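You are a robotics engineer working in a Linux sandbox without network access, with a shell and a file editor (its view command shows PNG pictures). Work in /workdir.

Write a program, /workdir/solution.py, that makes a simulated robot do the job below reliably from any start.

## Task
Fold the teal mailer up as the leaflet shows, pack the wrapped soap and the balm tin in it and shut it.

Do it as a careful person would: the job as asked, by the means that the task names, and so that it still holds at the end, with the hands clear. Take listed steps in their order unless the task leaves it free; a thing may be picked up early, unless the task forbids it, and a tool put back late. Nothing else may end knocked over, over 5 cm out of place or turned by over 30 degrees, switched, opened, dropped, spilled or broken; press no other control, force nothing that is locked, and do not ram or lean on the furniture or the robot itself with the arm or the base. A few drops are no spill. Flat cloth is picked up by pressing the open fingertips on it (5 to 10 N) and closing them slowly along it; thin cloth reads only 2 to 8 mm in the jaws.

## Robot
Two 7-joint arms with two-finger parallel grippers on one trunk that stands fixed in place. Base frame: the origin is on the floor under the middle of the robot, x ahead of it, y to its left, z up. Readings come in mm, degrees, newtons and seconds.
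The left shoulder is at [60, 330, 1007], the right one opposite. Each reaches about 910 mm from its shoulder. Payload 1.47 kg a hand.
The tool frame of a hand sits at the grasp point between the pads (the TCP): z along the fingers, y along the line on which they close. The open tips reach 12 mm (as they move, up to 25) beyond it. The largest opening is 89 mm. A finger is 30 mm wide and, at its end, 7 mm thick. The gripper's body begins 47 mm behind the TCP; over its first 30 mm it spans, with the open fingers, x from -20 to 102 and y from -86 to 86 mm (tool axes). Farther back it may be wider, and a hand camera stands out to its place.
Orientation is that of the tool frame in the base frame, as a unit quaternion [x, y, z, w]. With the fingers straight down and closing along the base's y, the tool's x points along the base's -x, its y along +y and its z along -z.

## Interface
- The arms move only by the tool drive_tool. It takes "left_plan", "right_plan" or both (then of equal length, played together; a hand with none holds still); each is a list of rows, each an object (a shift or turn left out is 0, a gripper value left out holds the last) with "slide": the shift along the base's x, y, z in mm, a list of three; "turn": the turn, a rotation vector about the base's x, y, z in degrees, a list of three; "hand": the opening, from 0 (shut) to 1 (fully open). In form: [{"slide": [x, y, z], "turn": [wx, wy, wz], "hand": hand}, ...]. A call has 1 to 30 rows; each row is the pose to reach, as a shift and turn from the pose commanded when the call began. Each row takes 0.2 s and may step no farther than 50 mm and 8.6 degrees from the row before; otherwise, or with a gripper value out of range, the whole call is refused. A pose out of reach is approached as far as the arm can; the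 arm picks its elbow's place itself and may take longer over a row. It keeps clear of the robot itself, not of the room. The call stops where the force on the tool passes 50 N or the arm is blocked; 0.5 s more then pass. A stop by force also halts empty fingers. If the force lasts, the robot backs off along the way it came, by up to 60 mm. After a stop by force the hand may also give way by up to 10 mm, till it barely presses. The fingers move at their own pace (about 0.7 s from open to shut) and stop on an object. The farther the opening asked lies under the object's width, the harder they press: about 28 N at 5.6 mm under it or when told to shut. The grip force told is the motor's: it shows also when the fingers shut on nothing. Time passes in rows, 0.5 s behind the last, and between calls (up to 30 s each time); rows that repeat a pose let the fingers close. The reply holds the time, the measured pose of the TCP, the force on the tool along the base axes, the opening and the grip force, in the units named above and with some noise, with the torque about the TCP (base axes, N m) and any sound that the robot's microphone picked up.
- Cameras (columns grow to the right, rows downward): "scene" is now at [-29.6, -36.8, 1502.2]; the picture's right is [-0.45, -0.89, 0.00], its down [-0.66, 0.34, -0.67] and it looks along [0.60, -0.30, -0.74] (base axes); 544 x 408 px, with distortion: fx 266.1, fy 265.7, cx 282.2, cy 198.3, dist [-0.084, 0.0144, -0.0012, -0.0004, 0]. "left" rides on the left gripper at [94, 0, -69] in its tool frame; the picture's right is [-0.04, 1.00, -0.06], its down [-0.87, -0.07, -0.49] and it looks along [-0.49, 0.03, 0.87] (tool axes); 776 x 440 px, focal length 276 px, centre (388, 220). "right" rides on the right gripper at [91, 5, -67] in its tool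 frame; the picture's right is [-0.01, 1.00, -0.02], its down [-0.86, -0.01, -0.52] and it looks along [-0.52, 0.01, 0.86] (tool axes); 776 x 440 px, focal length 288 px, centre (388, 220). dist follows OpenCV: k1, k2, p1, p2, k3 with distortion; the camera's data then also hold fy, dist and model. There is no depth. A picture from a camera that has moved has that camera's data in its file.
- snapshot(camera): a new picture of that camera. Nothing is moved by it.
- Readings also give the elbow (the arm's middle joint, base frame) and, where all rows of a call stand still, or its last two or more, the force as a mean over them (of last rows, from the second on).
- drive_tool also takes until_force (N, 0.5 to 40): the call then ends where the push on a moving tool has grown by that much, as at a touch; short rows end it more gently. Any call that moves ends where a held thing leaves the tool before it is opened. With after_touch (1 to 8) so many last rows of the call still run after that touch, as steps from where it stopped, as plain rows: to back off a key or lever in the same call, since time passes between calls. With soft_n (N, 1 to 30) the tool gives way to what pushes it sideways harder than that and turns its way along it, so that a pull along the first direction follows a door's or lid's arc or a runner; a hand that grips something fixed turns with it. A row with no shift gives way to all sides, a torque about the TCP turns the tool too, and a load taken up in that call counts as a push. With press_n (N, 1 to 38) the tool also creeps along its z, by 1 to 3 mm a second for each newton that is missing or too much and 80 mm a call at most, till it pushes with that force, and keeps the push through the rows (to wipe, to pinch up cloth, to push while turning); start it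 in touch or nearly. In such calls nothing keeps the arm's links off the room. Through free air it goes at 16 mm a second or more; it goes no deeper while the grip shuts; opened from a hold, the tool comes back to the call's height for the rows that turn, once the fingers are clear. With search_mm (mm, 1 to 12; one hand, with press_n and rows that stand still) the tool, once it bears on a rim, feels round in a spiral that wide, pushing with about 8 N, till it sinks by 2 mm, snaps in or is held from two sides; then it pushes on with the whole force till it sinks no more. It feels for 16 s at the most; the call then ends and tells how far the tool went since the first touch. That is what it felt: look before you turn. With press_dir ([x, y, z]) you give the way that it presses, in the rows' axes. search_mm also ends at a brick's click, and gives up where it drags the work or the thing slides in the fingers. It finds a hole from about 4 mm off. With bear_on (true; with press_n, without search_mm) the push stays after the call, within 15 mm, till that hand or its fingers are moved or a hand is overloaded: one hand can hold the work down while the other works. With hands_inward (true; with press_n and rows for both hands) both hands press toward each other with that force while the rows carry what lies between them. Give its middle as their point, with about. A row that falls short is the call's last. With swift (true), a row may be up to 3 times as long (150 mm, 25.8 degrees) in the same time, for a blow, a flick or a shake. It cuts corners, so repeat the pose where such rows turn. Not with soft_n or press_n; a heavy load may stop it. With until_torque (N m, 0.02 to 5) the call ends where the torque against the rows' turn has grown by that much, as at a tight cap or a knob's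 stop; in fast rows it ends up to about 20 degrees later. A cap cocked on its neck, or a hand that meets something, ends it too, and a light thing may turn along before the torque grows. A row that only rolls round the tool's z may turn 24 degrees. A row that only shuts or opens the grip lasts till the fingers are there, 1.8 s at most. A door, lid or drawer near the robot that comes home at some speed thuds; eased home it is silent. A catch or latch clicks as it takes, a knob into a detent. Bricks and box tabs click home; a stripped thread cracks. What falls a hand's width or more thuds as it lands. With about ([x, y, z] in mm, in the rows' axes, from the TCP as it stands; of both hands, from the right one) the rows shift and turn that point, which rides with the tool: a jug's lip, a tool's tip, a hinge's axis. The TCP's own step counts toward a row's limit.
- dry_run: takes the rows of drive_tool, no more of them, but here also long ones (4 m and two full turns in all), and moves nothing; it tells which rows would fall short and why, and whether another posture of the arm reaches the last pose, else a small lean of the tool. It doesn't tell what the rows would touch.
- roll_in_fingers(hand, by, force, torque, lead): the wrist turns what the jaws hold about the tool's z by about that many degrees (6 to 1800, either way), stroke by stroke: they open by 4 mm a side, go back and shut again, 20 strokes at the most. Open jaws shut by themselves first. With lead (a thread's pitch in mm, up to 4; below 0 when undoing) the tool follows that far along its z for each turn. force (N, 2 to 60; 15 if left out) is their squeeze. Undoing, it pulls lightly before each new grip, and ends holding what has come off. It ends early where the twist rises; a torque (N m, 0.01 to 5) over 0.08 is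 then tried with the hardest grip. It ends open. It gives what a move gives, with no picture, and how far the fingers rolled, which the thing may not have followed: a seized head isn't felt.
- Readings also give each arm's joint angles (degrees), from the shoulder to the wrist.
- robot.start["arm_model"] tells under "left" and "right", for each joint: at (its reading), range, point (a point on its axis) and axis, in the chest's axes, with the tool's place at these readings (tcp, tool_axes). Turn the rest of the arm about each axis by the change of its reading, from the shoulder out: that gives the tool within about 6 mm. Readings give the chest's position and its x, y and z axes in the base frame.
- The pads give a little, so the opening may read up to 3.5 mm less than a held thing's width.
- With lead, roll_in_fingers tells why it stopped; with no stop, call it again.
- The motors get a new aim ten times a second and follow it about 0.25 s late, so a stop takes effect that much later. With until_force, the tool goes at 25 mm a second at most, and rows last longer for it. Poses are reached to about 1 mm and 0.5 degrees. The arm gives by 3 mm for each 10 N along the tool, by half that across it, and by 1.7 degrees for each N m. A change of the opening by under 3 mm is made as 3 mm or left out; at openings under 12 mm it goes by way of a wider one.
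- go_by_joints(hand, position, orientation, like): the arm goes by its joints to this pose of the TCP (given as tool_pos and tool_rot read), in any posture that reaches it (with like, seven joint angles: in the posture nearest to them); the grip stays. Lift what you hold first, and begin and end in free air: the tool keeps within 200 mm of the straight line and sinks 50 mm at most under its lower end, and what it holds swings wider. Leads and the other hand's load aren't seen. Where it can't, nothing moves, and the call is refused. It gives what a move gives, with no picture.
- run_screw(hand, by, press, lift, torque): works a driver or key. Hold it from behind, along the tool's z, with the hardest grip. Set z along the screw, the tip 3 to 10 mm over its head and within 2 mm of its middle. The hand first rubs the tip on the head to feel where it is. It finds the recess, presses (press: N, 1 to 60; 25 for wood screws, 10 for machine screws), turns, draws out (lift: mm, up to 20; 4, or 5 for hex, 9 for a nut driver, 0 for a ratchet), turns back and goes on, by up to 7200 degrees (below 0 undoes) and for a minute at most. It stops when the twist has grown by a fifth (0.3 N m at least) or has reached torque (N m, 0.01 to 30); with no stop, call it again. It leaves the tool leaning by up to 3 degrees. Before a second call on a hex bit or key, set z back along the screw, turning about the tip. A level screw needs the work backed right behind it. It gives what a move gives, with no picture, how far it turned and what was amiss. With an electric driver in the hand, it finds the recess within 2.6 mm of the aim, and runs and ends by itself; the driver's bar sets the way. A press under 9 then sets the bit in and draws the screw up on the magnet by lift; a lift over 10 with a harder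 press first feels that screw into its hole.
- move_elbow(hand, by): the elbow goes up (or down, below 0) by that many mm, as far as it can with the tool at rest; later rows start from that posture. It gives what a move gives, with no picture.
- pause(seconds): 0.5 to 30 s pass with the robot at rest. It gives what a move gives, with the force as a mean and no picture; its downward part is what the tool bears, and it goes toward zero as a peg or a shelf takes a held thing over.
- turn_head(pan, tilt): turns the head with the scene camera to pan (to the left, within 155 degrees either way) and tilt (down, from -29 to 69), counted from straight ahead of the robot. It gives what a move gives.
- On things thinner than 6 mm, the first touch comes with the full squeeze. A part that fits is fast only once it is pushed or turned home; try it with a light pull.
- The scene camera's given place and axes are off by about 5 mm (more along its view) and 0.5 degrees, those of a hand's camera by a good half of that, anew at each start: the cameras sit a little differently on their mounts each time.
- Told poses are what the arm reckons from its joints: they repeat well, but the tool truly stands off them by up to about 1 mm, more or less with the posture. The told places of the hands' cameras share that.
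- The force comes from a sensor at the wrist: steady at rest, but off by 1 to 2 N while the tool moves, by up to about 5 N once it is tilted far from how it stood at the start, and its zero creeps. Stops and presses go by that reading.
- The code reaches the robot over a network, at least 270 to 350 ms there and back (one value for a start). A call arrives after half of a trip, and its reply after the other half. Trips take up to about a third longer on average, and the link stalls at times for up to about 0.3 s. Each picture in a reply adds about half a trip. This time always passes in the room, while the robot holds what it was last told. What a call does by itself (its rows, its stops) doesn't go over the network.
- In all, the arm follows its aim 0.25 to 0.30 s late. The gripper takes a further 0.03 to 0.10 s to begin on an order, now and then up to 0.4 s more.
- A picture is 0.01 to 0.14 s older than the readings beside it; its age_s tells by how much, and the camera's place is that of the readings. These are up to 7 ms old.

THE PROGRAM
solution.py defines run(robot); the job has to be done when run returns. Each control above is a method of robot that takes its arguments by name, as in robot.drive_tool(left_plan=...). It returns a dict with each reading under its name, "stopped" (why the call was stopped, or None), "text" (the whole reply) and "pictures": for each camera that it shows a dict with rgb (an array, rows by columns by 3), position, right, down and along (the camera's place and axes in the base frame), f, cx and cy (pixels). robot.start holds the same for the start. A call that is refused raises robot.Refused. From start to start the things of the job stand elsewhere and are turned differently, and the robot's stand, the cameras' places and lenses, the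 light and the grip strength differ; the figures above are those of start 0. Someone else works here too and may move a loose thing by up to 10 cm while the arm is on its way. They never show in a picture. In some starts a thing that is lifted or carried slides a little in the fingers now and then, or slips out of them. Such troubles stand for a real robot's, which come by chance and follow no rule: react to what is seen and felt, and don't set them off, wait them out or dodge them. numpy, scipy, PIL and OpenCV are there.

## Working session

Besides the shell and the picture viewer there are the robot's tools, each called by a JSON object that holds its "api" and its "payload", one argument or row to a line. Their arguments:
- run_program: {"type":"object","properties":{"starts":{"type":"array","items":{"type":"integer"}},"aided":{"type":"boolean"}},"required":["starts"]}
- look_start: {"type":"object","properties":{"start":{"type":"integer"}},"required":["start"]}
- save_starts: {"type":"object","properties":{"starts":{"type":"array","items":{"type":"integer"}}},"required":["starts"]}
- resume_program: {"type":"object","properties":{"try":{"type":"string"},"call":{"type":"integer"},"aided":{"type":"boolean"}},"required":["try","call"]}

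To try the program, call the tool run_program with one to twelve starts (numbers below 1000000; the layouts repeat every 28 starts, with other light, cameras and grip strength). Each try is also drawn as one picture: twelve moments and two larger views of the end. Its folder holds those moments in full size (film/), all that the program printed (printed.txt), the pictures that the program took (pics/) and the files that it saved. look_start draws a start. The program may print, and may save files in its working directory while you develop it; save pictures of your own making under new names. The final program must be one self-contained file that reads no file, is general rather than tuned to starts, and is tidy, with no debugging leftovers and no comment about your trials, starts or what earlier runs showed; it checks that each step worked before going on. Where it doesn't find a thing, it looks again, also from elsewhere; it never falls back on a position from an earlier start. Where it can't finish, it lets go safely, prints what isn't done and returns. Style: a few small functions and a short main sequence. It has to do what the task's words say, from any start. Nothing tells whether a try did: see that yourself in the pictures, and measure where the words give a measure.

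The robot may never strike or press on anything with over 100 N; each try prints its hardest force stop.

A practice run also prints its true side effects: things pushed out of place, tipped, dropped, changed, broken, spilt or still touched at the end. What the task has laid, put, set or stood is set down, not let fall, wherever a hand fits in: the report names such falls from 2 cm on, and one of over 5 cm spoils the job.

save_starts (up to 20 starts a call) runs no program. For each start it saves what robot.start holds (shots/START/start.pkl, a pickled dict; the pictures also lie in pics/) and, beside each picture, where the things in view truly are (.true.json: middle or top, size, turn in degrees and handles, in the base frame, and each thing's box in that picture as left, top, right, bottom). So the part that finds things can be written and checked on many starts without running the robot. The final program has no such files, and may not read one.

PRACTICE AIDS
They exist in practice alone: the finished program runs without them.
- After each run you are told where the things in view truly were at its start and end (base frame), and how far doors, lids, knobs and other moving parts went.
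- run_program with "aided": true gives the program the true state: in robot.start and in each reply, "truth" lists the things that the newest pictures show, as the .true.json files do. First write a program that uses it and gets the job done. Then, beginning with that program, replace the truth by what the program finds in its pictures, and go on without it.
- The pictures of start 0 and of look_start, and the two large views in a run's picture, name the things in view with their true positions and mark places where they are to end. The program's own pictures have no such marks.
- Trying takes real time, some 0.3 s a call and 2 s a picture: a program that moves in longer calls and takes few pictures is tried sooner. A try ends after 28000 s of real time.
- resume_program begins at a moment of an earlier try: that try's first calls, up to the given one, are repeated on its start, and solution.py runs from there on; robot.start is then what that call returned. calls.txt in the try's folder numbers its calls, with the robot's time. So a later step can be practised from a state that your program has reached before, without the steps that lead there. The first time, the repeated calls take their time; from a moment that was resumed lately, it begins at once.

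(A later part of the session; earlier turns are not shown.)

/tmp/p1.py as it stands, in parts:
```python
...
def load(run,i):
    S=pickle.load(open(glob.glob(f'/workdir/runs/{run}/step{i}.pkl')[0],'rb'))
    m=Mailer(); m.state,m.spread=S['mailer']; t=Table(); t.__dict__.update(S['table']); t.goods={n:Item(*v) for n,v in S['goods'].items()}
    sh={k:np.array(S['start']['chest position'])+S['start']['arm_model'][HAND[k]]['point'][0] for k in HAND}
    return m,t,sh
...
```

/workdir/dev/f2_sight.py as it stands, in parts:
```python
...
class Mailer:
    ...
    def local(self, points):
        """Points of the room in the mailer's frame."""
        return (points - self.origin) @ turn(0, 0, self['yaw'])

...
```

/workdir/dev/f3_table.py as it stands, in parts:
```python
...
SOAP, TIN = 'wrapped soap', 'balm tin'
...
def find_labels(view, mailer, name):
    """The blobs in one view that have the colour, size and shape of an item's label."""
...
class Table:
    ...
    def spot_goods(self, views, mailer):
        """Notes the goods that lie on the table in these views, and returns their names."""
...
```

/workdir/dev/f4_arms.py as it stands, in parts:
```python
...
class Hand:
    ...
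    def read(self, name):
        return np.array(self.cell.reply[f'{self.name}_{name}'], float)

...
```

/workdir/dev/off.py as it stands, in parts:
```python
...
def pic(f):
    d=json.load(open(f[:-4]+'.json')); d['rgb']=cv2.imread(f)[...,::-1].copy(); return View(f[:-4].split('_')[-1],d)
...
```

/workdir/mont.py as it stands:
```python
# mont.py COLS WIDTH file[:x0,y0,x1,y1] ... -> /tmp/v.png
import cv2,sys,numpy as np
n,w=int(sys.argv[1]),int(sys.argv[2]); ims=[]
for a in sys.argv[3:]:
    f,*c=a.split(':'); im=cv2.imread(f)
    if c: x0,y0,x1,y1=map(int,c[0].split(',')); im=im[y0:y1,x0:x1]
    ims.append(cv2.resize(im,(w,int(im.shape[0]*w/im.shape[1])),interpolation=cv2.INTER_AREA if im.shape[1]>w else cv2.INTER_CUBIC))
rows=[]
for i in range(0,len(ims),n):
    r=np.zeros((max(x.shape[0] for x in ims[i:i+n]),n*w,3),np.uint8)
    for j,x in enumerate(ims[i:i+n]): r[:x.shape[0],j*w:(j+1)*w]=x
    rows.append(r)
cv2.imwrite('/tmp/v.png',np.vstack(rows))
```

```bash
cd /workdir && cat dev/f4_arms.py dev/f9_debug.py; cat dev/det.py dev/p1.py dev/off.py; cat lg.sh
```

```text
# ---------------------------------------------------------------- the arms
# A hand's pose is seven numbers: the point between the fingertips (x, y, z), the heading of the
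# side that carries the camera, the lean of the hand towards x and towards y, and the opening.

WIDEST = 88.8
OUTWARD, BACKWARD, FORWARD = 0, 90, 270  # where the camera stands, in the mailer's frame
DOWN = [0, 0, -1]


def tip_reach(opening):
    """How far the fingertips reach beyond the TCP."""
    return np.sqrt(55 ** 2 - (opening / 2 - 8.95) ** 2) - 30


def tool_pose(pose):
    axes = turn(-pose[5], pose[4], 0) @ turn(0, 0, pose[3]) @ turn(180, 0, 0)
    return pose[:3] - axes[:, 2] * tip_reach(pose[6]), axes


def raised(pose, by):
    return pose + (0, 0, by, 0, 0, 0, 0)


def opened(pose, opening):
    return np.r_[pose[:6], opening]


class Chain:
    """The joints of one arm."""

    def __init__(self, start, side):
        model, chest = start['arm_model'][HAND[side]], np.array(start['chest position'])
        self.side, self.rest, self.limits = side, np.array(model['at']), np.array(model['range'])
        self.points, self.axes = chest + model['point'], unit(np.array(model['axis']))
        self.tcp, self.tool_axes = chest + model['tcp'], np.array(model['tool_axes']).T

    def forward(self, joints):
        """The tool's place and axes, and each joint's place and axis."""
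        rotation, shift, points, axes = np.eye(3), np.zeros(3), [], []
        for point, axis, angle in zip(self.points, self.axes, joints - self.rest):
            points.append(rotation @ point + shift)
            axes.append(rotation @ axis)
            bend = turn(*axis * angle)
            rotation, shift = rotation @ bend, shift + rotation @ (point - bend @ point)
        return rotation @ self.tcp + shift, rotation @ self.tool_axes, np.array(points), np.array(axes)

    def solve(self, pose):
        """Joint angles for a pose, with the elbow up, and by how much they miss it."""
        place, tool_axes = tool_pose(pose)
        bearing = heading(place - self.points[0])
        joints = np.array([self.side * bearing, 10, 0, 110, 0, 60, self.side * (bearing - pose[3])])
        for tidying in [0.3] * 30 + [0] * 8:
            tcp, now, points, axes = self.forward(joints)
            miss = np.r_[(place - tcp) / 300, Rotation.from_matrix(tool_axes @ now.T).as_rotvec()]
            slopes = np.vstack([np.cross(axes, tcp - points).T / 300, axes.T])
            change = slopes.T @ np.linalg.solve(slopes @ slopes.T + 1e-3 * np.eye(6), miss)
            twist = np.radians(joints) * (0, 0, 1, 0, 0.3, 0, 0.05)
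            change -= tidying * (twist - np.linalg.pinv(slopes) @ slopes @ twist)
            joints = np.clip(joints + np.degrees(change) / max(1, np.abs(change).max() / 0.4),
                             self.limits[:, 0] + (2, 2, 2, 33, 2, 2, 2), self.limits[:, 1] - 2)
        return joints, 300 * np.linalg.norm(miss)

    def at_ease(self, pose):
        """Whether the arm reaches a pose without folding up, swinging its elbow out or twisting its forearm."""
        joints, miss = self.solve(pose)
        return miss < 3 and abs(joints[2]) < 20 and joints[3] < 172 and abs(joints[4]) < 50


class Hand:
    """One hand: the pose last commanded, what it holds, and its moves."""

    def __init__(self, cell, side):
        self.cell, self.side, self.name = cell, side, HAND[side]
        self.chain = Chain(cell.robot.start, side)
        self.shoulder = self.chain.points[0]
        self.holding = None
        self.pose = np.r_[0, 0, 0, self.bearing(self.read('tool_pos')), 0, 0, self.read('opening')]
        self.sync()

    def read(self, name):
        return np.array(self.cell.reply[f'{self.name}_{name}'], float)

    def bearing(self, point):
        return heading(point - self.shoulder)

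    def reach(self, point):
        return np.linalg.norm((point - self.shoulder)[:2])

    def sync(self, turned=True):
        """Takes the measured pose for the commanded one, as after a stop or a press."""
        if turned:
            axes = Rotation.from_quat(self.read('tool_rot')).as_matrix()
            lean = -unit(axes[:2, 2]) * np.degrees(np.arcsin(np.linalg.norm(axes[:2, 2])))
            camera = wrapped(heading(turn(lean[1], -lean[0], 0) @ axes[:, 0]), self.pose[3])
            self.pose = np.r_[self.pose[:3], camera, lean, self.pose[6]]
        self.pose = self.pose + np.r_[self.read('tool_pos') - tool_pose(self.pose)[0], 0, 0, 0, 0]

    def at(self, x, y, z, camera, lean=(0, 0), opening=0):
        """A pose given in the mailer's frame, as for the right hand."""
        mailer = self.cell.mailer
        axes = turn(0, 0, mailer['yaw']) * (self.side, 1, 1)
        camera = mailer['yaw'] + 90 + self.side * (camera - 90)
        return np.r_[mailer.origin + axes @ (x, y, z), camera, axes[:2, :2] @ lean, opening]

    def tips(self):
        """Where the fingertips are, in the mailer's frame, as for the right hand."""
        along = Rotation.from_quat(self.read('tool_rot')).apply([0, 0, tip_reach(self.read('opening'))])
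        return self.cell.mailer.local(self.read('tool_pos') + along) * (self.side, 1, 1)

    def force(self):
        return self.read('ft_force') @ turn(0, 0, self.cell.mailer['yaw']) * (self.side, 1, 1)

    def check_grip(self):
        """Notices when what the fingers held is gone."""
        if self.holding not in (None, 'down') and abs(self.read('opening') - self.pose[6]) < 1.4:
            lost, self.holding = self.holding, None
            self.cell.note_lift(0)
            raise Failed(f'the {self.name} hand has no grip on the {lost}')

    def go(self, *poses, **options):
        return self.cell.drive({self: poses}, **options)

    def stay(self, rows, **options):
        self.go(*[self.pose] * rows, **options)

    def grip(self, opening):
        self.go(*[opened(self.pose, opening)] * 4)
        return self.read('opening')

    def touch(self, depth, force=3):
        """Goes down gently; tells whether it met something."""
        return self.go(raised(self.pose, -depth), step=1, until_force=force)

    def rise(self, height):
        self.go(raised(self.pose, max(0, self.cell.mailer['z'] + height - self.pose[2])))
        self.sync()

    def travel(self, pose, height):
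        """Goes up, over and down to a pose in free air."""
        if self.pose[2] < self.cell.mailer['z'] + height - 5:
            self.rise(height)
        above = raised(pose, max(0, self.cell.mailer['z'] + height - pose[2]))
        self.go(above, above, pose, pose)
        self.sync()

    def swing(self, pose):
        """Goes to a pose by the joints, which also brings the elbow up; the grip stays."""
        pose = opened(pose, self.pose[6])
        place, axes = tool_pose(pose)
        self.cell.reply = self.cell.robot.go_by_joints(
            hand=self.name, position=place.tolist(), orientation=Rotation.from_matrix(axes).as_quat().tolist(),
            like=self.chain.solve(pose)[0].tolist())
        self.pose = pose
        self.sync()
        self.check_grip()
        if self.cell.reply['stopped']:
            raise Failed(self.cell.reply['stopped'])

    def park(self, camera=None):
        """Goes to wait beside the box, and turns the camera there if asked."""
        pose = self.at(175, -30, 172 - self.cell.lift, camera or 0)
        bearing = self.bearing(pose[:3])
        pose[:3] += turn(0, 0, bearing) @ (max(0, 380 - self.reach(pose[:3])), 0, 0)
        pose[3] = np.clip(pose[3], bearing - 160, bearing + 160)
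        self.travel(np.r_[pose[:3], self.pose[3], 0, 0, self.pose[6] if self.holding else 0], 110 - self.cell.lift)
        if camera is not None:
            self.swing(pose)


def rows_along(paths, step):
    """Cuts the hands' paths into rows short enough for drive_tool."""
    rows = [np.array([hand.pose for hand in paths])]
    for poses in zip(*paths.values()):
        start, change = rows[-1], np.array(poses) - rows[-1]
        shifts = np.linalg.norm(change[:, :3], axis=1) / step
        turns = (np.abs(change[:, 3]) + np.linalg.norm(change[:, 4:6], axis=1)) / 8
        count = int(np.ceil(max(1, *shifts, *turns)))
        rows += [start + change * (i + 1) / count for i in range(count)]
    return np.array(rows[1:])


def plan_for(hand, poses):
    """The rows of drive_tool that take a hand through these poses."""
    start, start_axes = tool_pose(hand.pose)
    plan = []
    for before, pose in zip([hand.pose, *poses], poses):
        place, axes = tool_pose(pose)
        plan.append({'slide': (place - start).tolist(),
                     'turn': Rotation.from_matrix(axes @ start_axes.T).as_rotvec(degrees=True).tolist()})
        if abs(pose[6] - before[6]) > 1e-6:
            plan[-1]['hand'] = float(np.clip(pose[6] / WIDEST, 0, 1))
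    return plan


class Cell:
    """The robot together with what it knows of the table and the mailer."""

    def __init__(self, robot):
        self.robot, self.reply = robot, robot.start
        self.mailer, self.table = Mailer(), Table()
        self.hands = {side: Hand(self, side) for side in HAND}
        self.shoulders = {side: hand.shoulder for side, hand in self.hands.items()}
        self.lead = RIGHT  # the side of the hand that is nearer to the work
        self.station = None  # the x, y and yaw at which both hands work best on the box
        self.lift = 0
        self.clicks = 0
        self.curled = set()  # the sides whose inner wall has been tipped over

    def drive(self, paths, step=30, **options):
        """Takes one hand or both through lists of poses; tells whether a touch ended the move."""
        rows = rows_along(paths, step)
        while len(rows):
            plans = {f'{hand.name}_plan': plan_for(hand, rows[:30, i]) for i, hand in enumerate(paths)}
            self.reply = self.robot.drive_tool(**plans, **options)
            stopped, text = self.reply['stopped'], self.reply['text']
            self.clicks += sum(line.count('click') for line in text.splitlines() if line.startswith('heard'))
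            for hand, pose in zip(paths, rows[:30][-1]):
                hand.pose = pose
                if stopped or 'press_n' in options:
                    hand.sync(turned=False)
            for hand in self.hands.values():
                hand.check_grip()
            if not stopped:
                rows = rows[30:]
            elif 'left the tool' in stopped:  # only a flap that the fingers were pushing
                rows = rows[min(len(rows) - 1, int(re.search(r'in row (\d+)', text).group(1))):]
                for hand in paths:
                    hand.pose = hand.pose if hand.holding else opened(hand.pose, hand.read('opening'))
                rows = rows_along(dict(zip(paths, rows.swapaxes(0, 1))), step)
            elif 'until_force' in options and 'blocked' not in stopped:
                return True
            else:
                raise Failed(stopped)
        return False

    def note_lift(self, height):
        """Notes that the box is now at this height above the table."""
        self.mailer.state['z'] += height - self.lift
        self.lift = height

    def wait(self, seconds):
        self.reply = self.robot.pause(seconds=seconds)

    def view(self, camera):
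        return View(camera, self.robot.snapshot(camera=camera)['pictures'][camera])

    def look(self, *creases):
        """Finds the mailer again. Each crease comes with the angles that it may have by now."""
        mailer = self.mailer
        views = [self.view('scene')] + [self.view(hand.name) for hand in self.hands.values() if hand.holding != 'down']
        for name, angles in creases:
            mailer.expect(name, angles[0], 8)
        for name, angles in creases:
            mailer.gauge(views, name, angles)
        for name in PANELS:
            if name != 'floor' and mailer.doubt(name) > 0.02:
                mailer.expect(name, mailer[name], max(3, mailer.doubt(name)))
        for name, doubt in (('x', 10), ('y', 10), ('yaw', 4)):
            mailer.expect(name, mailer[name], doubt)
        before = dict(mailer.state), mailer.spread.copy()
        if not mailer.fit(views):
            mailer.state, mailer.spread = before
            mailer.search(views, mailer['yaw'] + np.arange(-48, 49, 12))
            if not mailer.fit(views):
                raise Failed('the mailer is not where or how it should be')
        return views


# ================================================================ DEV ONLY
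import pickle, sys, traceback, base64, zlib
LOG = open('log.txt', 'w'); TRUTH = {}; FRESH = set(); CALLS = [0]; CELL = [None]
def log(*a, show=False):
    s = ' '.join(str(x) for x in a).replace(', ', ','); LOG.write(s + '\n'); LOG.flush()
    if show: print(s)
def r1(v, n=1): return (np.round(v, n) + 0.0).tolist() if n else np.round(v).astype(int).tolist()
def note(r):
    FRESH.clear(); tr = r.get('truth') or []
    for t in (tr.get('things', []) if isinstance(tr, dict) else tr): TRUTH[t['name']] = t; FRESH.add(t['name'])
SAID = {}
def angles(every=False):
    ab = lambda n: ''.join(w[0] for w in n.split()[2:])
    if every: return ' '.join(f"{ab(n)}={t['now']:.0f}" for n, t in sorted(TRUTH.items()) if 'now' in t and n.startswith('teal') and abs(t['now']) > 2)
    new = {n: TRUTH[n]['now'] for n in sorted(FRESH) if 'now' in TRUTH[n] and n.startswith('teal') and abs(TRUTH[n]['now'] - SAID.get(n, 0)) >= 2}
    SAID.update(new); return ' '.join(f'{ab(n)}={v:.0f}' for n, v in new.items())
TN = {'front': 'front wall', 'back': 'back wall', 'lid': 'lid', 'tuck': 'tuck flap', 'outer': 'outer wall', 'top': 'wall top', 'inner': 'inner wall', 'wing': 'lid wing'}
def wrong():
    m = CELL[0].mailer; out = []
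    for k in PANELS:
        n = 'teal mailer ' + (TN.get(k, k) if isinstance(k, str) else HAND[k[1]] + ' ' + TN.get(k[0], k[0]))
        if n in FRESH and abs(TRUTH[n]['now'] - m[k]) > 7: out.append(f"{''.join(w[0] for w in n.split()[2:])}:{m[k]:.0f}/{TRUTH[n]['now']:.0f}")
    return ' '.join(out)
def off():
    if 'teal mailer' not in FRESH: return ''
    t = TRUTH['teal mailer']; m = CELL[0].mailer
    return f"D{r1(m.local(np.array(t['centre']) - (0, 0, 1.5)), 0)} {wrapped(t['yaw'] - m['yaw']):.0f}" + (f" t{t['tilt']:.0f}" if t['tilt'] else '')
class Spy:
    def __init__(s, robot): s.r = robot; s.start = robot.start; s.Refused = robot.Refused; note(robot.start)
    def __getattr__(s, name):
        def call(**kw):
            r = getattr(s.r, name)(**kw); CALLS[0] += 1; note(r); c = CELL[0]
            if name == 'snapshot' or c is None: return r
            c.reply = r
            fs = [f for f in traceback.extract_stack() if f.name not in ('call', 'drive', 'go', 'stay', 'wait')]
            where = '/'.join(f'{f.name}:{f.lineno}' if i else f.name for i, f in enumerate(fs[-2:]))
            odd = [l for l in r['text'].split('\n') if not l.startswith(('left_', 'right_', 'chest', 'head', 'clock', 'left joints', 'right joints', 'stops so far', 'hardest press')) and 'changed by as much' not in l and 'push stays' not in l] + [l for l in r['text'].split('\n') if l.startswith('heard')]
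            hs = [h for h in c.hands.values() if h.name + '_plan' in kw or kw.get('hand') == h.name]
            log(f"#{CALLS[0]} {r['clock']:.0f}s {where}", *[f"{h.name[0]}{r1(h.tips())} F{r1(h.force())} o{h.read('opening'):.0f} q{r1(h.read('joint angles'), 0)}" for h in hs], *[f'H{r1(h.force(), 0)}' for h in c.hands.values() if h.holding and h not in hs or name == 'pause' and np.linalg.norm(h.force()) > 1.5], angles(), off())
            if odd and 'went by' not in odd[0]: log(f'  !#{CALLS[0]} {where}', ' | '.join(dict.fromkeys(odd))[:170], show=not odd[0].startswith('heard: click') and not ('left the tool' in odd[0] and where.startswith(('slide', 'raise_back', 'checked/tuck_in'))))
            return r
        return call
_look = Cell.look
def look(self, *creases):
    pickle.dump((self.mailer.state, self.mailer.spread, creases, {h.name: h.holding for h in self.hands.values()}), open(f'look{CALLS[0]:03d}.pkl', 'wb'))
    n = CALLS[0]
    try:
        views = None; views = _look(self, *creases); return views
    finally:
        m = self.mailer
        log(f'  look{n}', r1([m['x'], m['y'], m['z'], m['yaw']]), wrong(), f'c{m.conflict(views):.2f}' if views else 'LOST', '|', angles(bool(creases) and creases[0][1] == (45, 25, 90)), off())
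Cell.look = look
_view = Cell.view
def view(self, camera):
    old = set(FRESH) if camera != 'scene' else set(); v = _view(self, camera); FRESH.update(old); return v
Cell.view = view
def run(robot):
    spy = Spy(robot); first = 0
    if SAVED:
        S = pickle.loads(zlib.decompress(base64.b64decode(SAVED))); first = S['index']; CALLS[0] = S['calls']
        spy.start = {**S['start'], **spy.pause(seconds=0.5)}
    cell = CELL[0] = Cell(spy)
    if SAVED:
        cell.mailer.state, cell.mailer.spread = S['mailer']; cell.lift = S['lift']; cell.lead = S.get('lead'); cell.station = S.get('station') or station_near(cell.mailer.origin, cell.shoulders)
        cell.table.__dict__.update(S['table']); t = cell.table; t.big = cKDTree(t.spots[ndimage.binary_opening(~t.bare & (t.inside(t.spots).min(0) > 20), np.ones((27, 27)))][:, :2]); cell.table.goods = {n: Item(*i) for n, i in S['goods'].items()}
        for k, h in cell.hands.items(): h.pose, h.holding = S['hands'][k]
    if SAVED and not any(h.holding for h in cell.hands.values()): cell.look()
    if 'experiment' in globals() and not experiment(cell): return
    for i, (what, step, *arguments) in enumerate(steps(cell)):
        if i < first: continue
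        pickle.dump(dict(index=i, calls=CALLS[0], start={k: spy.start[k] for k in ('arm_model', 'chest position')}, mailer=(cell.mailer.state, cell.mailer.spread), lift=cell.lift, lead=cell.lead, station=cell.station,
                         table={k: v for k, v in cell.table.__dict__.items() if k not in ('spots', 'goods', 'big')}, goods={n: tuple(v) for n, v in cell.table.goods.items()},
                         hands={k: (h.pose, h.holding) for k, h in cell.hands.items()}), open(f'step{i}.pkl', 'wb'))
        if i >= LAST: break
        log(f'== {i} {what} call {CALLS[0]}')
        def checked(*a):
            ok = step(*a)
            if not ok: log(f'CHECK FAILED {i} {what} #{CALLS[0]}', angles(True), off(), show=True)
            return ok
        checked.__name__ = f'{i} {step.__name__}'
        if STRICT:
            try: ok = checked(cell, *arguments)
            except (Failed, robot.Refused) as e: log(f'FAILED {i} {what} #{CALLS[0]}', str(e)[:150], show=True); ok = False
        else: ok = attempt(cell, checked, *arguments)
        if not ok: break
    else: i = 'ALL'
    log('END', i, f'#{CALLS[0]}', angles(True), off(), show=True)
exec(open('/workdir/dev/p1.py').read().split("if __name__")[0])
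for r in sys.argv[1:]:
  for d in sorted(glob.glob(f'/workdir/runs/{r}*')):
    n=d.split('/')[-1]; s=int(n.split('start')[1])
    if not glob.glob(d+'/step12.pkl'): continue
    m,t,sh=load(n,12); T=truth(s%28); P=sorted(glob.glob(d+'/pics/*.png')); out=[]
    c12=pickle.load(open(d+'/step12.pkl','rb'))['calls']; snaps=[int(l.split()[0]) for l in open(d+'/calls.txt') if 'snapshot' in l]
    P=P[3:]; grips=[int(l.split()[0][1:]) for l in open(d+'/log.txt') if 'pick_up/grip' in l or 'draw_out/touch' in l]+[9999,9999]
    for name,end in ((SOAP,grips[0]),(TIN,grips[1])):
        c=np.r_[T[name]['centre'][:2],m['z']+19]; txt=''; G=[]
        for p,k in zip(P,snaps):
            if not c12<k<end or 'left' in p: continue
            v=pic(p); g=c+grid(np.arange(-12,13,3),np.arange(-12,13,3),0); rgb=v.at(v.rgb,m.state,g); hue=np.median(v.at(v.hue,m.state,g),(0,1))
            if v.at(v.rgb,m.state,c+grid([-35,35],[-35,35],0)).min()==0 or np.median(rgb)<30: continue
            f=[i for i in find_labels(v,m,name) if np.linalg.norm(i.centre-c)<15]
            txt+=v.camera[0].upper() if f else v.camera[0]+(f'({p[-13:-10]} {hue[0]:.2f})' if name==TIN and v.camera=='right' else '')
            if f and name==TIN: G.append(hue[0])
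        out.append(txt+(f' min{min(G):.2f}' if G else ''))
    print(s,*out,flush=True)
exec(open('/workdir/dev/off.py').read())
def load(run,i):
    S=pickle.load(open(glob.glob(f'/workdir/runs/{run}/step{i}.pkl')[0],'rb'))
    m=Mailer(); m.state,m.spread=S['mailer']; t=Table(); t.__dict__.update(S['table']); t.goods={n:Item(*v) for n,v in S['goods'].items()}
    sh={k:np.array(S['start']['chest position'])+S['start']['arm_model'][HAND[k]]['point'][0] for k in HAND}
    return m,t,sh
def draw(m,t,way):
    im=np.zeros((*t.bare.shape,3),np.uint8); im[t.bare]=(90,90,90); im[t.wood]=(60,110,160); im[t.near_goods(0)]=(200,0,200)
    im=cv2.resize(im,None,fx=2,fy=2,interpolation=0)
    for w,c in [(w,(0,255,255)) for w in way[::10]]+[(way[0],(0,255,0)),(way[-1],(0,0,255))]:
        for *_,o in PANELS.values():
            p=np.array(o)@turn(0,0,w[2])[:2,:2].T+w[:2]
            if c!=(0,255,255): cv2.polylines(im,[np.int32(np.c_[(p[:,1]+850)/2,p[:,0]/2])],True,c,1)
    return im[::-1,::-1][100:450,200:750]
if __name__=='__main__':
  ims=[]
  for i in (2,3):
    m,t,sh=load(sys.argv[1],i); way=plan_slide(t,m,sh); print(len(way),way[[0,-1]].round(),sh,t.corner,heading(t.axes[:,0])); ims.append(draw(m,t,way))
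  cv2.imwrite('/tmp/v.png',np.hstack(ims))
import sys,time,json,glob,pickle
for f in ('f1_card','f2_sight','f3_table'): exec(compile(open(f'/workdir/dev/{f}.py').read(),f,'exec'))
def truth(s):
    seen={}
    for f in glob.glob(f'/workdir/shots/{s}/pics/*.true.json'):
        for t in json.load(open(f))['things']: seen[t['name']]=t
    return seen
def start(s): return pickle.load(open(f'/workdir/shots/{s}/start.pkl','rb'))
def pic(f):
    d=json.load(open(f[:-4]+'.json')); d['rgb']=cv2.imread(f)[...,::-1].copy(); return View(f[:-4].split('_')[-1],d)
def looks(run):
    """yield (n, prior, views) for each look of a run"""
    d=glob.glob(f'/workdir/runs/{run}*')[0]
    pics=sorted(glob.glob(d+'/pics/*.png')); pics=[p for p in pics if not p.split('/')[-1].startswith('000')]
    groups=[]
    for p in pics:
        if 'scene' in p or not groups: groups.append([])
        groups[-1].append(p)
    for f,g in zip(sorted(glob.glob(d+'/look*.pkl')),groups):
        yield f[-7:-4],pickle.load(open(f,'rb')),g
#!/bin/bash
# lg.sh RUN [from-step] [q]
for d in /workdir/runs/$1*; do echo $(basename $d); if [ -n "$2" ]; then sed -n "/^== $2 /,\$p" $d/log.txt; else cat $d/log.txt; fi | if [ -z "$3" ]; then sed 's/ q\[[^]]*\]//g'; else cat; fi | sed 's/ [0-9]*s [a-z_]*\// /' | grep -v -e '^#[0-9]* travel:' -e '^#[0-9]* rise:' -e '^#[0-9]* swing:6' | cut -c1-175; done
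```

```bash
cd /workdir && ls runs | tail -12; for r in 086_start41 086_start51 086_start43; do echo $r; ls runs/$r/pics | grep png | tail -14 | tr '\n' ' '; echo; cat runs/$r/printed.txt | tail -12; done
```

```text
085_start48
085_start50
085_start51
085_start55
086_start31
086_start35
086_start38
086_start40
086_start41
086_start43
086_start51
086_start54
086_start41
489_right.png 491_right.png 500_scene.png 501_right.png 502_left.png 504_right.png 506_right.png 508_right.png 517_scene.png 518_right.png 519_left.png 521_right.png 523_right.png 525_right.png 
CHECK FAILED 13 pack the balm tin #416 bw=89 fw=89 lbe=90 lfe=90 liw=89 low=90 lwt=90 rbe=90 rfe=90 riw=91 row=90 rwt=89 D[0,-1,1] 1
CHECK FAILED 13 pack the balm tin #433 bw=89 fw=89 lbe=90 lfe=90 liw=89 low=90 lwt=90 rbe=90 rfe=90 riw=91 row=90 rwt=89 D[0,-1,1] 1
CHECK FAILED 13 pack the balm tin #450 bw=89 fw=89 lbe=90 lfe=90 liw=89 low=90 lwt=90 rbe=90 rfe=90 riw=91 row=90 rwt=89 D[0,-2,1] 1
CHECK FAILED 13 pack the balm tin #467 bw=89 fw=89 lbe=90 lfe=90 liw=89 low=90 lwt=90 rbe=90 rfe=90 riw=91 row=90 rwt=89 D[0,-1,1] 1
CHECK FAILED 13 pack the balm tin #484 bw=89 fw=89 lbe=90 lfe=90 liw=89 low=90 lwt=90 rbe=90 rfe=90 riw=91 row=90 rwt=89 D[0,-1,1] 0
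END 13 #486 bw=89 fw=89 lbe=90 lfe=90 liw=89 low=90 lwt=90 rbe=90 rfe=90 riw=91 row=90 rwt=89 D[0,-1,1] 0
086_start51
459_right.png 461_right.png 470_scene.png 471_right.png 472_left.png 474_right.png 476_right.png 478_right.png 487_scene.png 488_right.png 489_left.png 491_right.png 493_right.png 495_right.png 
CHECK FAILED 13 pack the balm tin #387 bw=89 fw=89 lbe=90 lfe=90 liw=86 low=90 lwt=93 l=8 rbe=90 rfe=90 riw=92 row=90 rwt=88 D[0,-1,0] 0
CHECK FAILED 13 pack the balm tin #404 bw=89 fw=89 lbe=90 lfe=90 liw=86 low=90 lwt=93 l=8 rbe=90 rfe=90 riw=92 row=90 rwt=88 D[0,-1,0] 0
CHECK FAILED 13 pack the balm tin #421 bw=89 fw=89 lbe=90 lfe=90 liw=86 low=90 lwt=93 l=8 rbe=90 rfe=90 riw=92 row=90 rwt=88 D[0,-1,0] 0
CHECK FAILED 13 pack the balm tin #438 bw=89 fw=89 lbe=90 lfe=90 liw=86 low=90 lwt=93 l=8 rbe=90 rfe=90 riw=92 row=90 rwt=88 D[0,-1,0] 0
CHECK FAILED 13 pack the balm tin #455 bw=89 fw=89 lbe=90 lfe=90 liw=86 low=90 lwt=93 l=8 rbe=90 rfe=90 riw=92 row=90 rwt=88 D[-1,-1,0] 0
END 13 #457 bw=89 fw=89 lbe=90 lfe=90 liw=86 low=90 lwt=93 l=8 rbe=90 rfe=90 riw=92 row=90 rwt=88 D[-1,-1,0] 0
086_start43
522_right.png 523_left.png 526_scene.png 527_right.png 528_left.png 531_scene.png 532_right.png 533_left.png 536_scene.png 537_right.png 538_left.png 541_scene.png 542_right.png 543_left.png 
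  !#361 park/travel:684 heard: thud | stopped in row 4 (right hand): the held thing left the tool; the commanded pose is now the measured one
13 pack: the right hand has no grip on the balm tin
13 pack: the balm tin is not to be seen
13 pack: the balm tin is not to be seen
13 pack: the balm tin is not to be seen
13 pack: the balm tin is not to be seen
END 13 #507 bw=89 fw=89 lbe=90 lfe=90 liw=88 low=90 lwt=91 rbe=90 rfe=90 riw=91 row=90 rwt=88 D[1,-2,0] 0
```

```bash
cd /workdir && python3 mont.py 3 640 runs/086_start41/pics/{518,521,523}_right.png runs/086_start51/pics/{488,491,493}_right.png runs/086_start43/pics/{541_scene,542_right,537_right}.png
```

```text
(no output)
```

View /tmp/v.png

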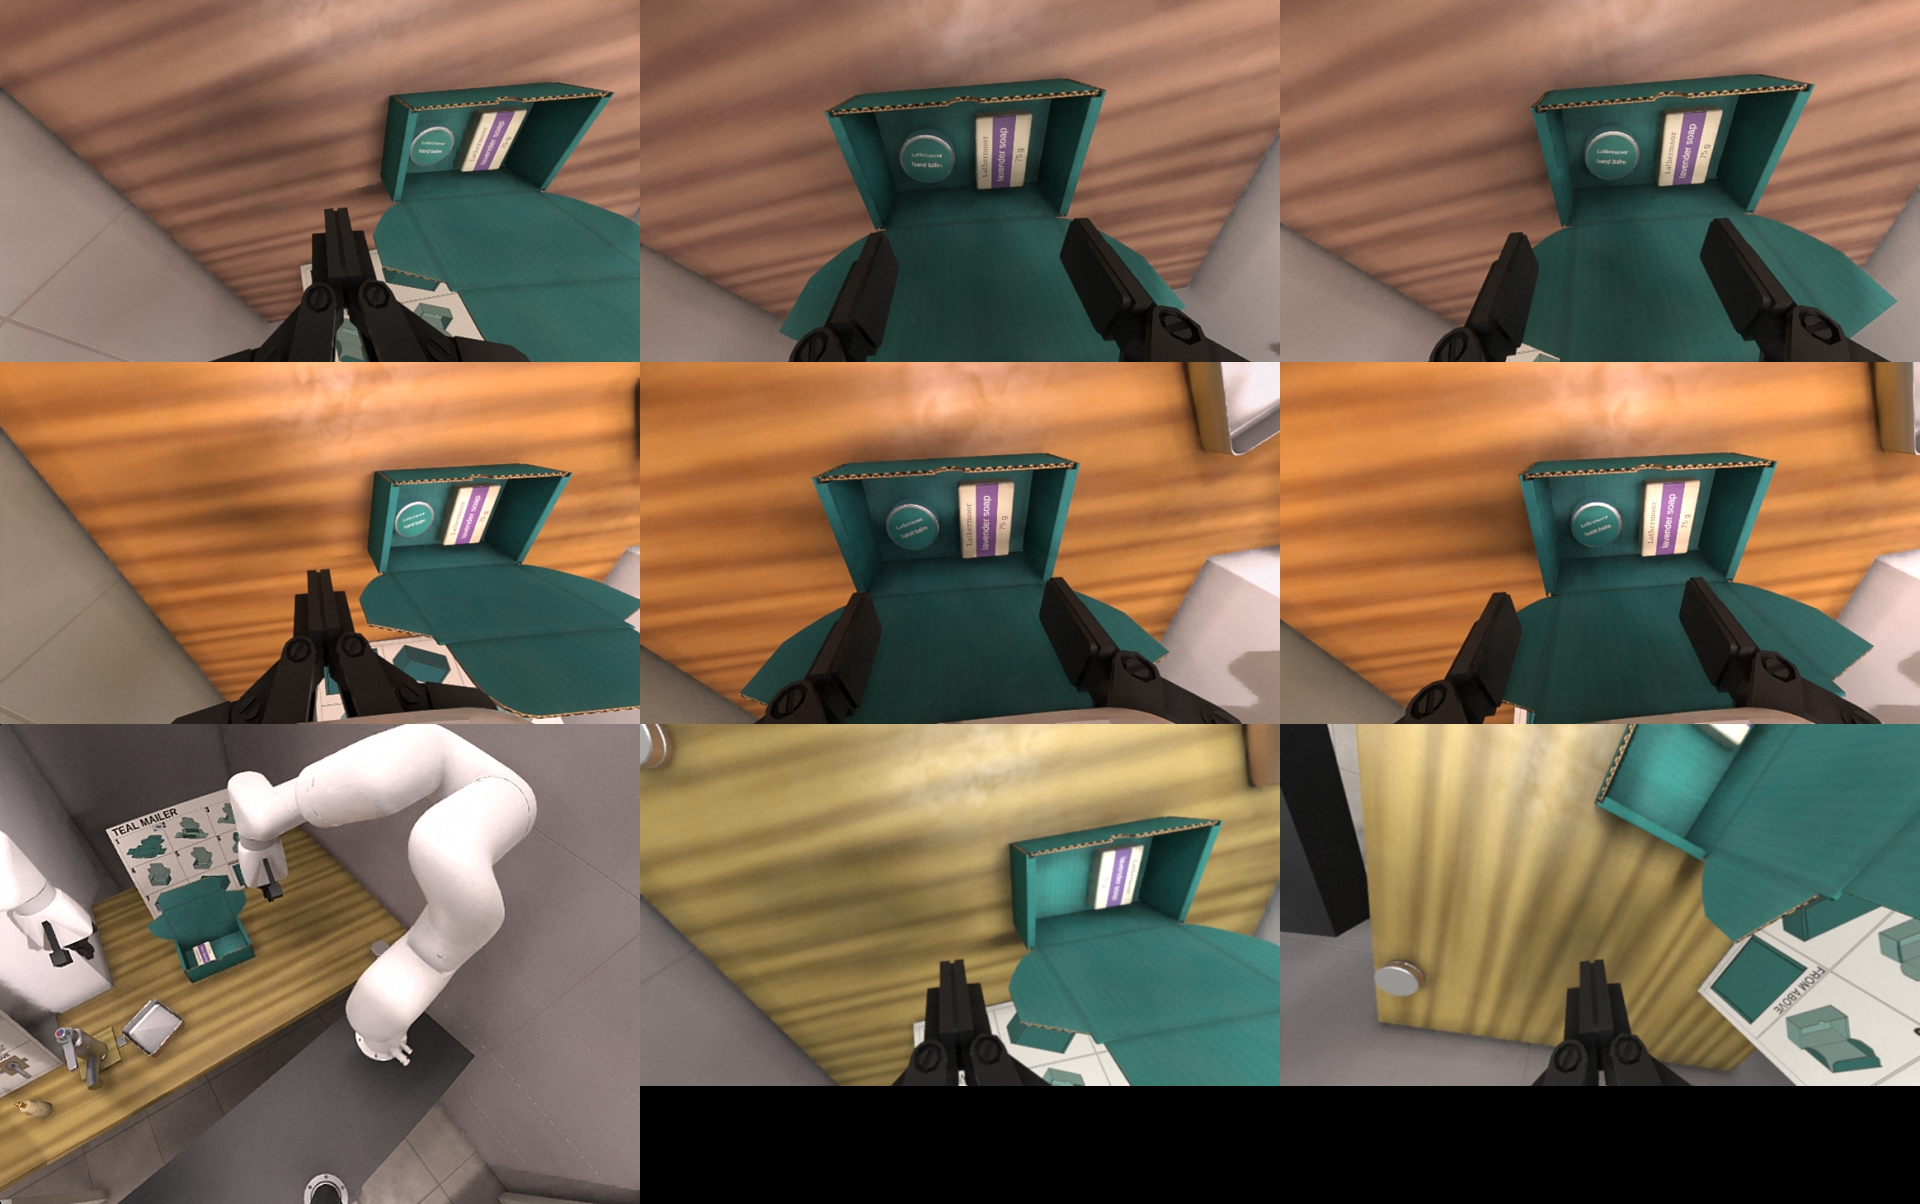

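```bash
cd /workdir && cat > dev/d2.py <<'E'
exec(open('/workdir/dev/p1.py').read().split("if __name__")[0])
for n,ks in (('086_start41',(518,521,523,525)),('086_start51',(488,491,493,495))):
    m,t,sh=load(n,13)
    for k in ks:
        v=pic(f'/workdir/runs/{n}/pics/{k}_right.png')
        print(n,k,[(m.local(i.centre).round().tolist(),round(i.width)) for i in find_labels(v,m,TIN)], t.spot_goods([v],m))
E
python3 dev/d2.py; grep -l "thud" runs/08*/printed.txt | head -30; ls runs | wc -l; du -sh runs
```

```text
086_start41 518 [([39.0, 7.0, 19.0], 54)] {'wrapped soap', 'balm tin'}
086_start41 521 [] {'wrapped soap'}
086_start41 523 [] {'wrapped soap'}
086_start41 525 [] {'wrapped soap'}
086_start51 488 [([40.0, 7.0, 19.0], 53)] {'wrapped soap', 'balm tin'}
086_start51 491 [] {'wrapped soap'}
086_start51 493 [] {'wrapped soap'}
086_start51 495 [] {'wrapped soap'}
runs/084_start5/printed.txt
runs/085_start51/printed.txt
runs/086_start31/printed.txt
runs/086_start35/printed.txt
runs/086_start43/printed.txt
128
3.0G	runs
```

```bash
cd /workdir && ls runs/086_start43 | head -60 | tr '\n' ' '; ls runs/086_start43/pics | tail -6; cat runs/086_start43/pics/537_right.json | head -c 600; echo; python3 - <<'E'
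import json,glob
for s in range(0,28,3):
    seen={}
    for f in glob.glob(f'/workdir/shots/{s}/pics/*.true.json'):
        for t in json.load(open(f))['things']: seen[t['name']]=t
    print(s,{k:(v.get('size'),) for k,v in seen.items() if k in('balm tin','wrapped soap')})
print([ (k,v.get('size')) for k,v in seen.items() if not k.startswith('teal mailer ')])
E
./lg.sh 086_start43 13 | head -30
```

```text
calls.txt film film.png log.txt look003.pkl look012.pkl look026.pkl look040.pkl look051.pkl look071.pkl look082.pkl look098.pkl look110.pkl look118.pkl look123.pkl look134.pkl look146.pkl look155.pkl look164.pkl look177.pkl look183.pkl look193.pkl look203.pkl look211.pkl look221.pkl look233.pkl look240.pkl look266.pkl look274.pkl look300.pkl look314.pkl look345.pkl look369.pkl look374.pkl look379.pkl look384.pkl look389.pkl look394.pkl look405.pkl look410.pkl look415.pkl look420.pkl look425.pkl look430.pkl look441.pkl look446.pkl look451.pkl look456.pkl look461.pkl look466.pkl look477.pkl look482.pkl look487.pkl look492.pkl look497.pkl look502.pkl pics printed.txt solution.py step0.pkl 541_scene.json
541_scene.png
542_right.json
542_right.png
543_left.json
543_left.png
{"position": [445.8, -233.2, 1006.5], "right": [0.9754, 0.2068, 0.0764], "down": [0.1524, -0.883, 0.4439], "along": [0.1593, -0.4214, -0.8928], "f": 263.3, "cx": 388.0, "cy": 220.0, "age_s": 0.033}
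0 {'wrapped soap': ([81.0, 52.0, 18.0],), 'balm tin': ([57.0, 57.0, 18.0],)}
3 {'wrapped soap': ([79.0, 50.0, 20.0],), 'balm tin': ([58.0, 58.0, 18.0],)}
6 {'wrapped soap': ([82.0, 53.0, 19.0],), 'balm tin': ([56.0, 56.0, 18.0],)}
9 {'wrapped soap': ([80.0, 51.0, 18.0],), 'balm tin': ([55.0, 55.0, 19.0],)}
12 {'wrapped soap': ([73.0, 47.0, 20.0],), 'balm tin': ([54.0, 54.0, 18.0],)}
15 {'wrapped soap': ([78.0, 50.0, 20.0],), 'balm tin': ([55.0, 55.0, 17.0],)}
18 {'wrapped soap': ([80.0, 51.0, 19.0],), 'balm tin': ([58.0, 58.0, 18.0],)}
21 {'wrapped soap': ([82.0, 53.0, 19.0],), 'balm tin': ([55.0, 55.0, 17.0],)}
24 {'wrapped soap': ([84.0, 54.0, 18.0],), 'balm tin': ([56.0, 56.0, 19.0],)}
27 {'wrapped soap': ([84.0, 54.0, 19.0],), 'balm tin': ([53.0, 53.0, 19.0],)}
[('teal mailer', [186.0, 113.0, 3.0]), ('wrapped soap', [84.0, 54.0, 19.0]), ('balm tin', [53.0, 53.0, 19.0]), ('scrap tin', [108.0, 108.0, 29.0]), ('chrome dome', [54.0, 54.0, 30.0])]
086_start43
== 13 pack the balm tin call 339
  look345 [541.7,-160.1,742.8,-104.2]  c0.09 |  D[0,-2,0] 0
#353 come_down:1327 r[346.6,-152.5,75.0] F[0.0,-0.5,-0.7] o71  D[0,-2,0] 0
#355 come_down:1327 r[345.8,-151.6,28.5] F[0.4,-0.2,-0.4] o71  D[0,-2,0] 0
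#357 come_down:1327 r[344.4,-152.0,26.3] F[0.3,-0.4,-0.6] o71  D[0,-2,0] 0
#358 pick_up:1368 r[344.2,-151.7,4.8] F[0.2,-0.1,-0.5] o71  D[0,-2,0] 0
#359 grip:668 r[344.0,-151.8,6.3] F[-0.2,-0.5,-0.9] o55  D[0,-2,0] 0
  !#361 park/travel:684 heard: thud | stopped in row 4 (right hand): the held thing left the tool; the commanded pose is now the measured one
  look369 [541.1,-160.7,742.8,-104.2]  c0.07 |  D[0,-1,0] 0
  look374 [541.0,-159.8,742.8,-104.1]  c0.11 |  D[0,-1,0] 0
  look379 [541.5,-160.0,742.8,-104.2]  c0.06 |  D[0,-1,0] 0
  look384 [541.2,-160.0,742.8,-104.2]  c0.06 |  D[0,-1,0] 0
  look389 [541.2,-160.8,742.8,-104.0]  c0.12 |  D[0,-1,0] -0
  look394 [541.6,-160.0,742.8,-104.1]  c0.09 |  D[0,-2,0] 0
  look405 [541.8,-159.9,742.8,-104.1]  c0.09 |  D[1,-2,0] 0
  look410 [541.3,-159.7,742.8,-104.1]  c0.15 |  D[1,-1,0] 0
  look415 [541.6,-159.7,742.8,-104.2]  c0.06 |  D[1,-1,0] 0
  look420 [541.4,-159.8,742.8,-104.2]  c0.07 |  D[0,-1,0] 0
  look425 [541.4,-160.8,742.8,-104.0]  c0.12 |  D[0,-2,0] 0
  look430 [541.7,-159.8,742.8,-104.1]  c0.09 |  D[1,-2,0] 0
  look441 [541.8,-159.7,742.7,-104.1]  c0.09 |  D[1,-2,0] 0
  look446 [541.4,-159.6,742.7,-104.1]  c0.13 |  D[1,-1,0] 0
  look451 [541.7,-159.6,742.7,-104.2]  c0.06 |  D[1,-2,0] 0
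  look456 [541.4,-159.8,742.7,-104.2]  c0.07 |  D[1,-1,0] 0
  look461 [541.4,-160.7,742.7,-104.0]  c0.13 |  D[0,-2,0] 0
  look466 [541.7,-159.8,742.7,-104.1]  c0.09 |  D[1,-2,0] 0
  look477 [541.7,-159.8,742.7,-104.1]  c0.09 |  D[1,-2,0] 0
  look482 [541.4,-159.5,742.7,-104.1]  c0.15 |  D[1,-1,0] 0
  look487 [541.6,-159.6,742.7,-104.1]  c0.06 |  D[1,-1,0] 0
```

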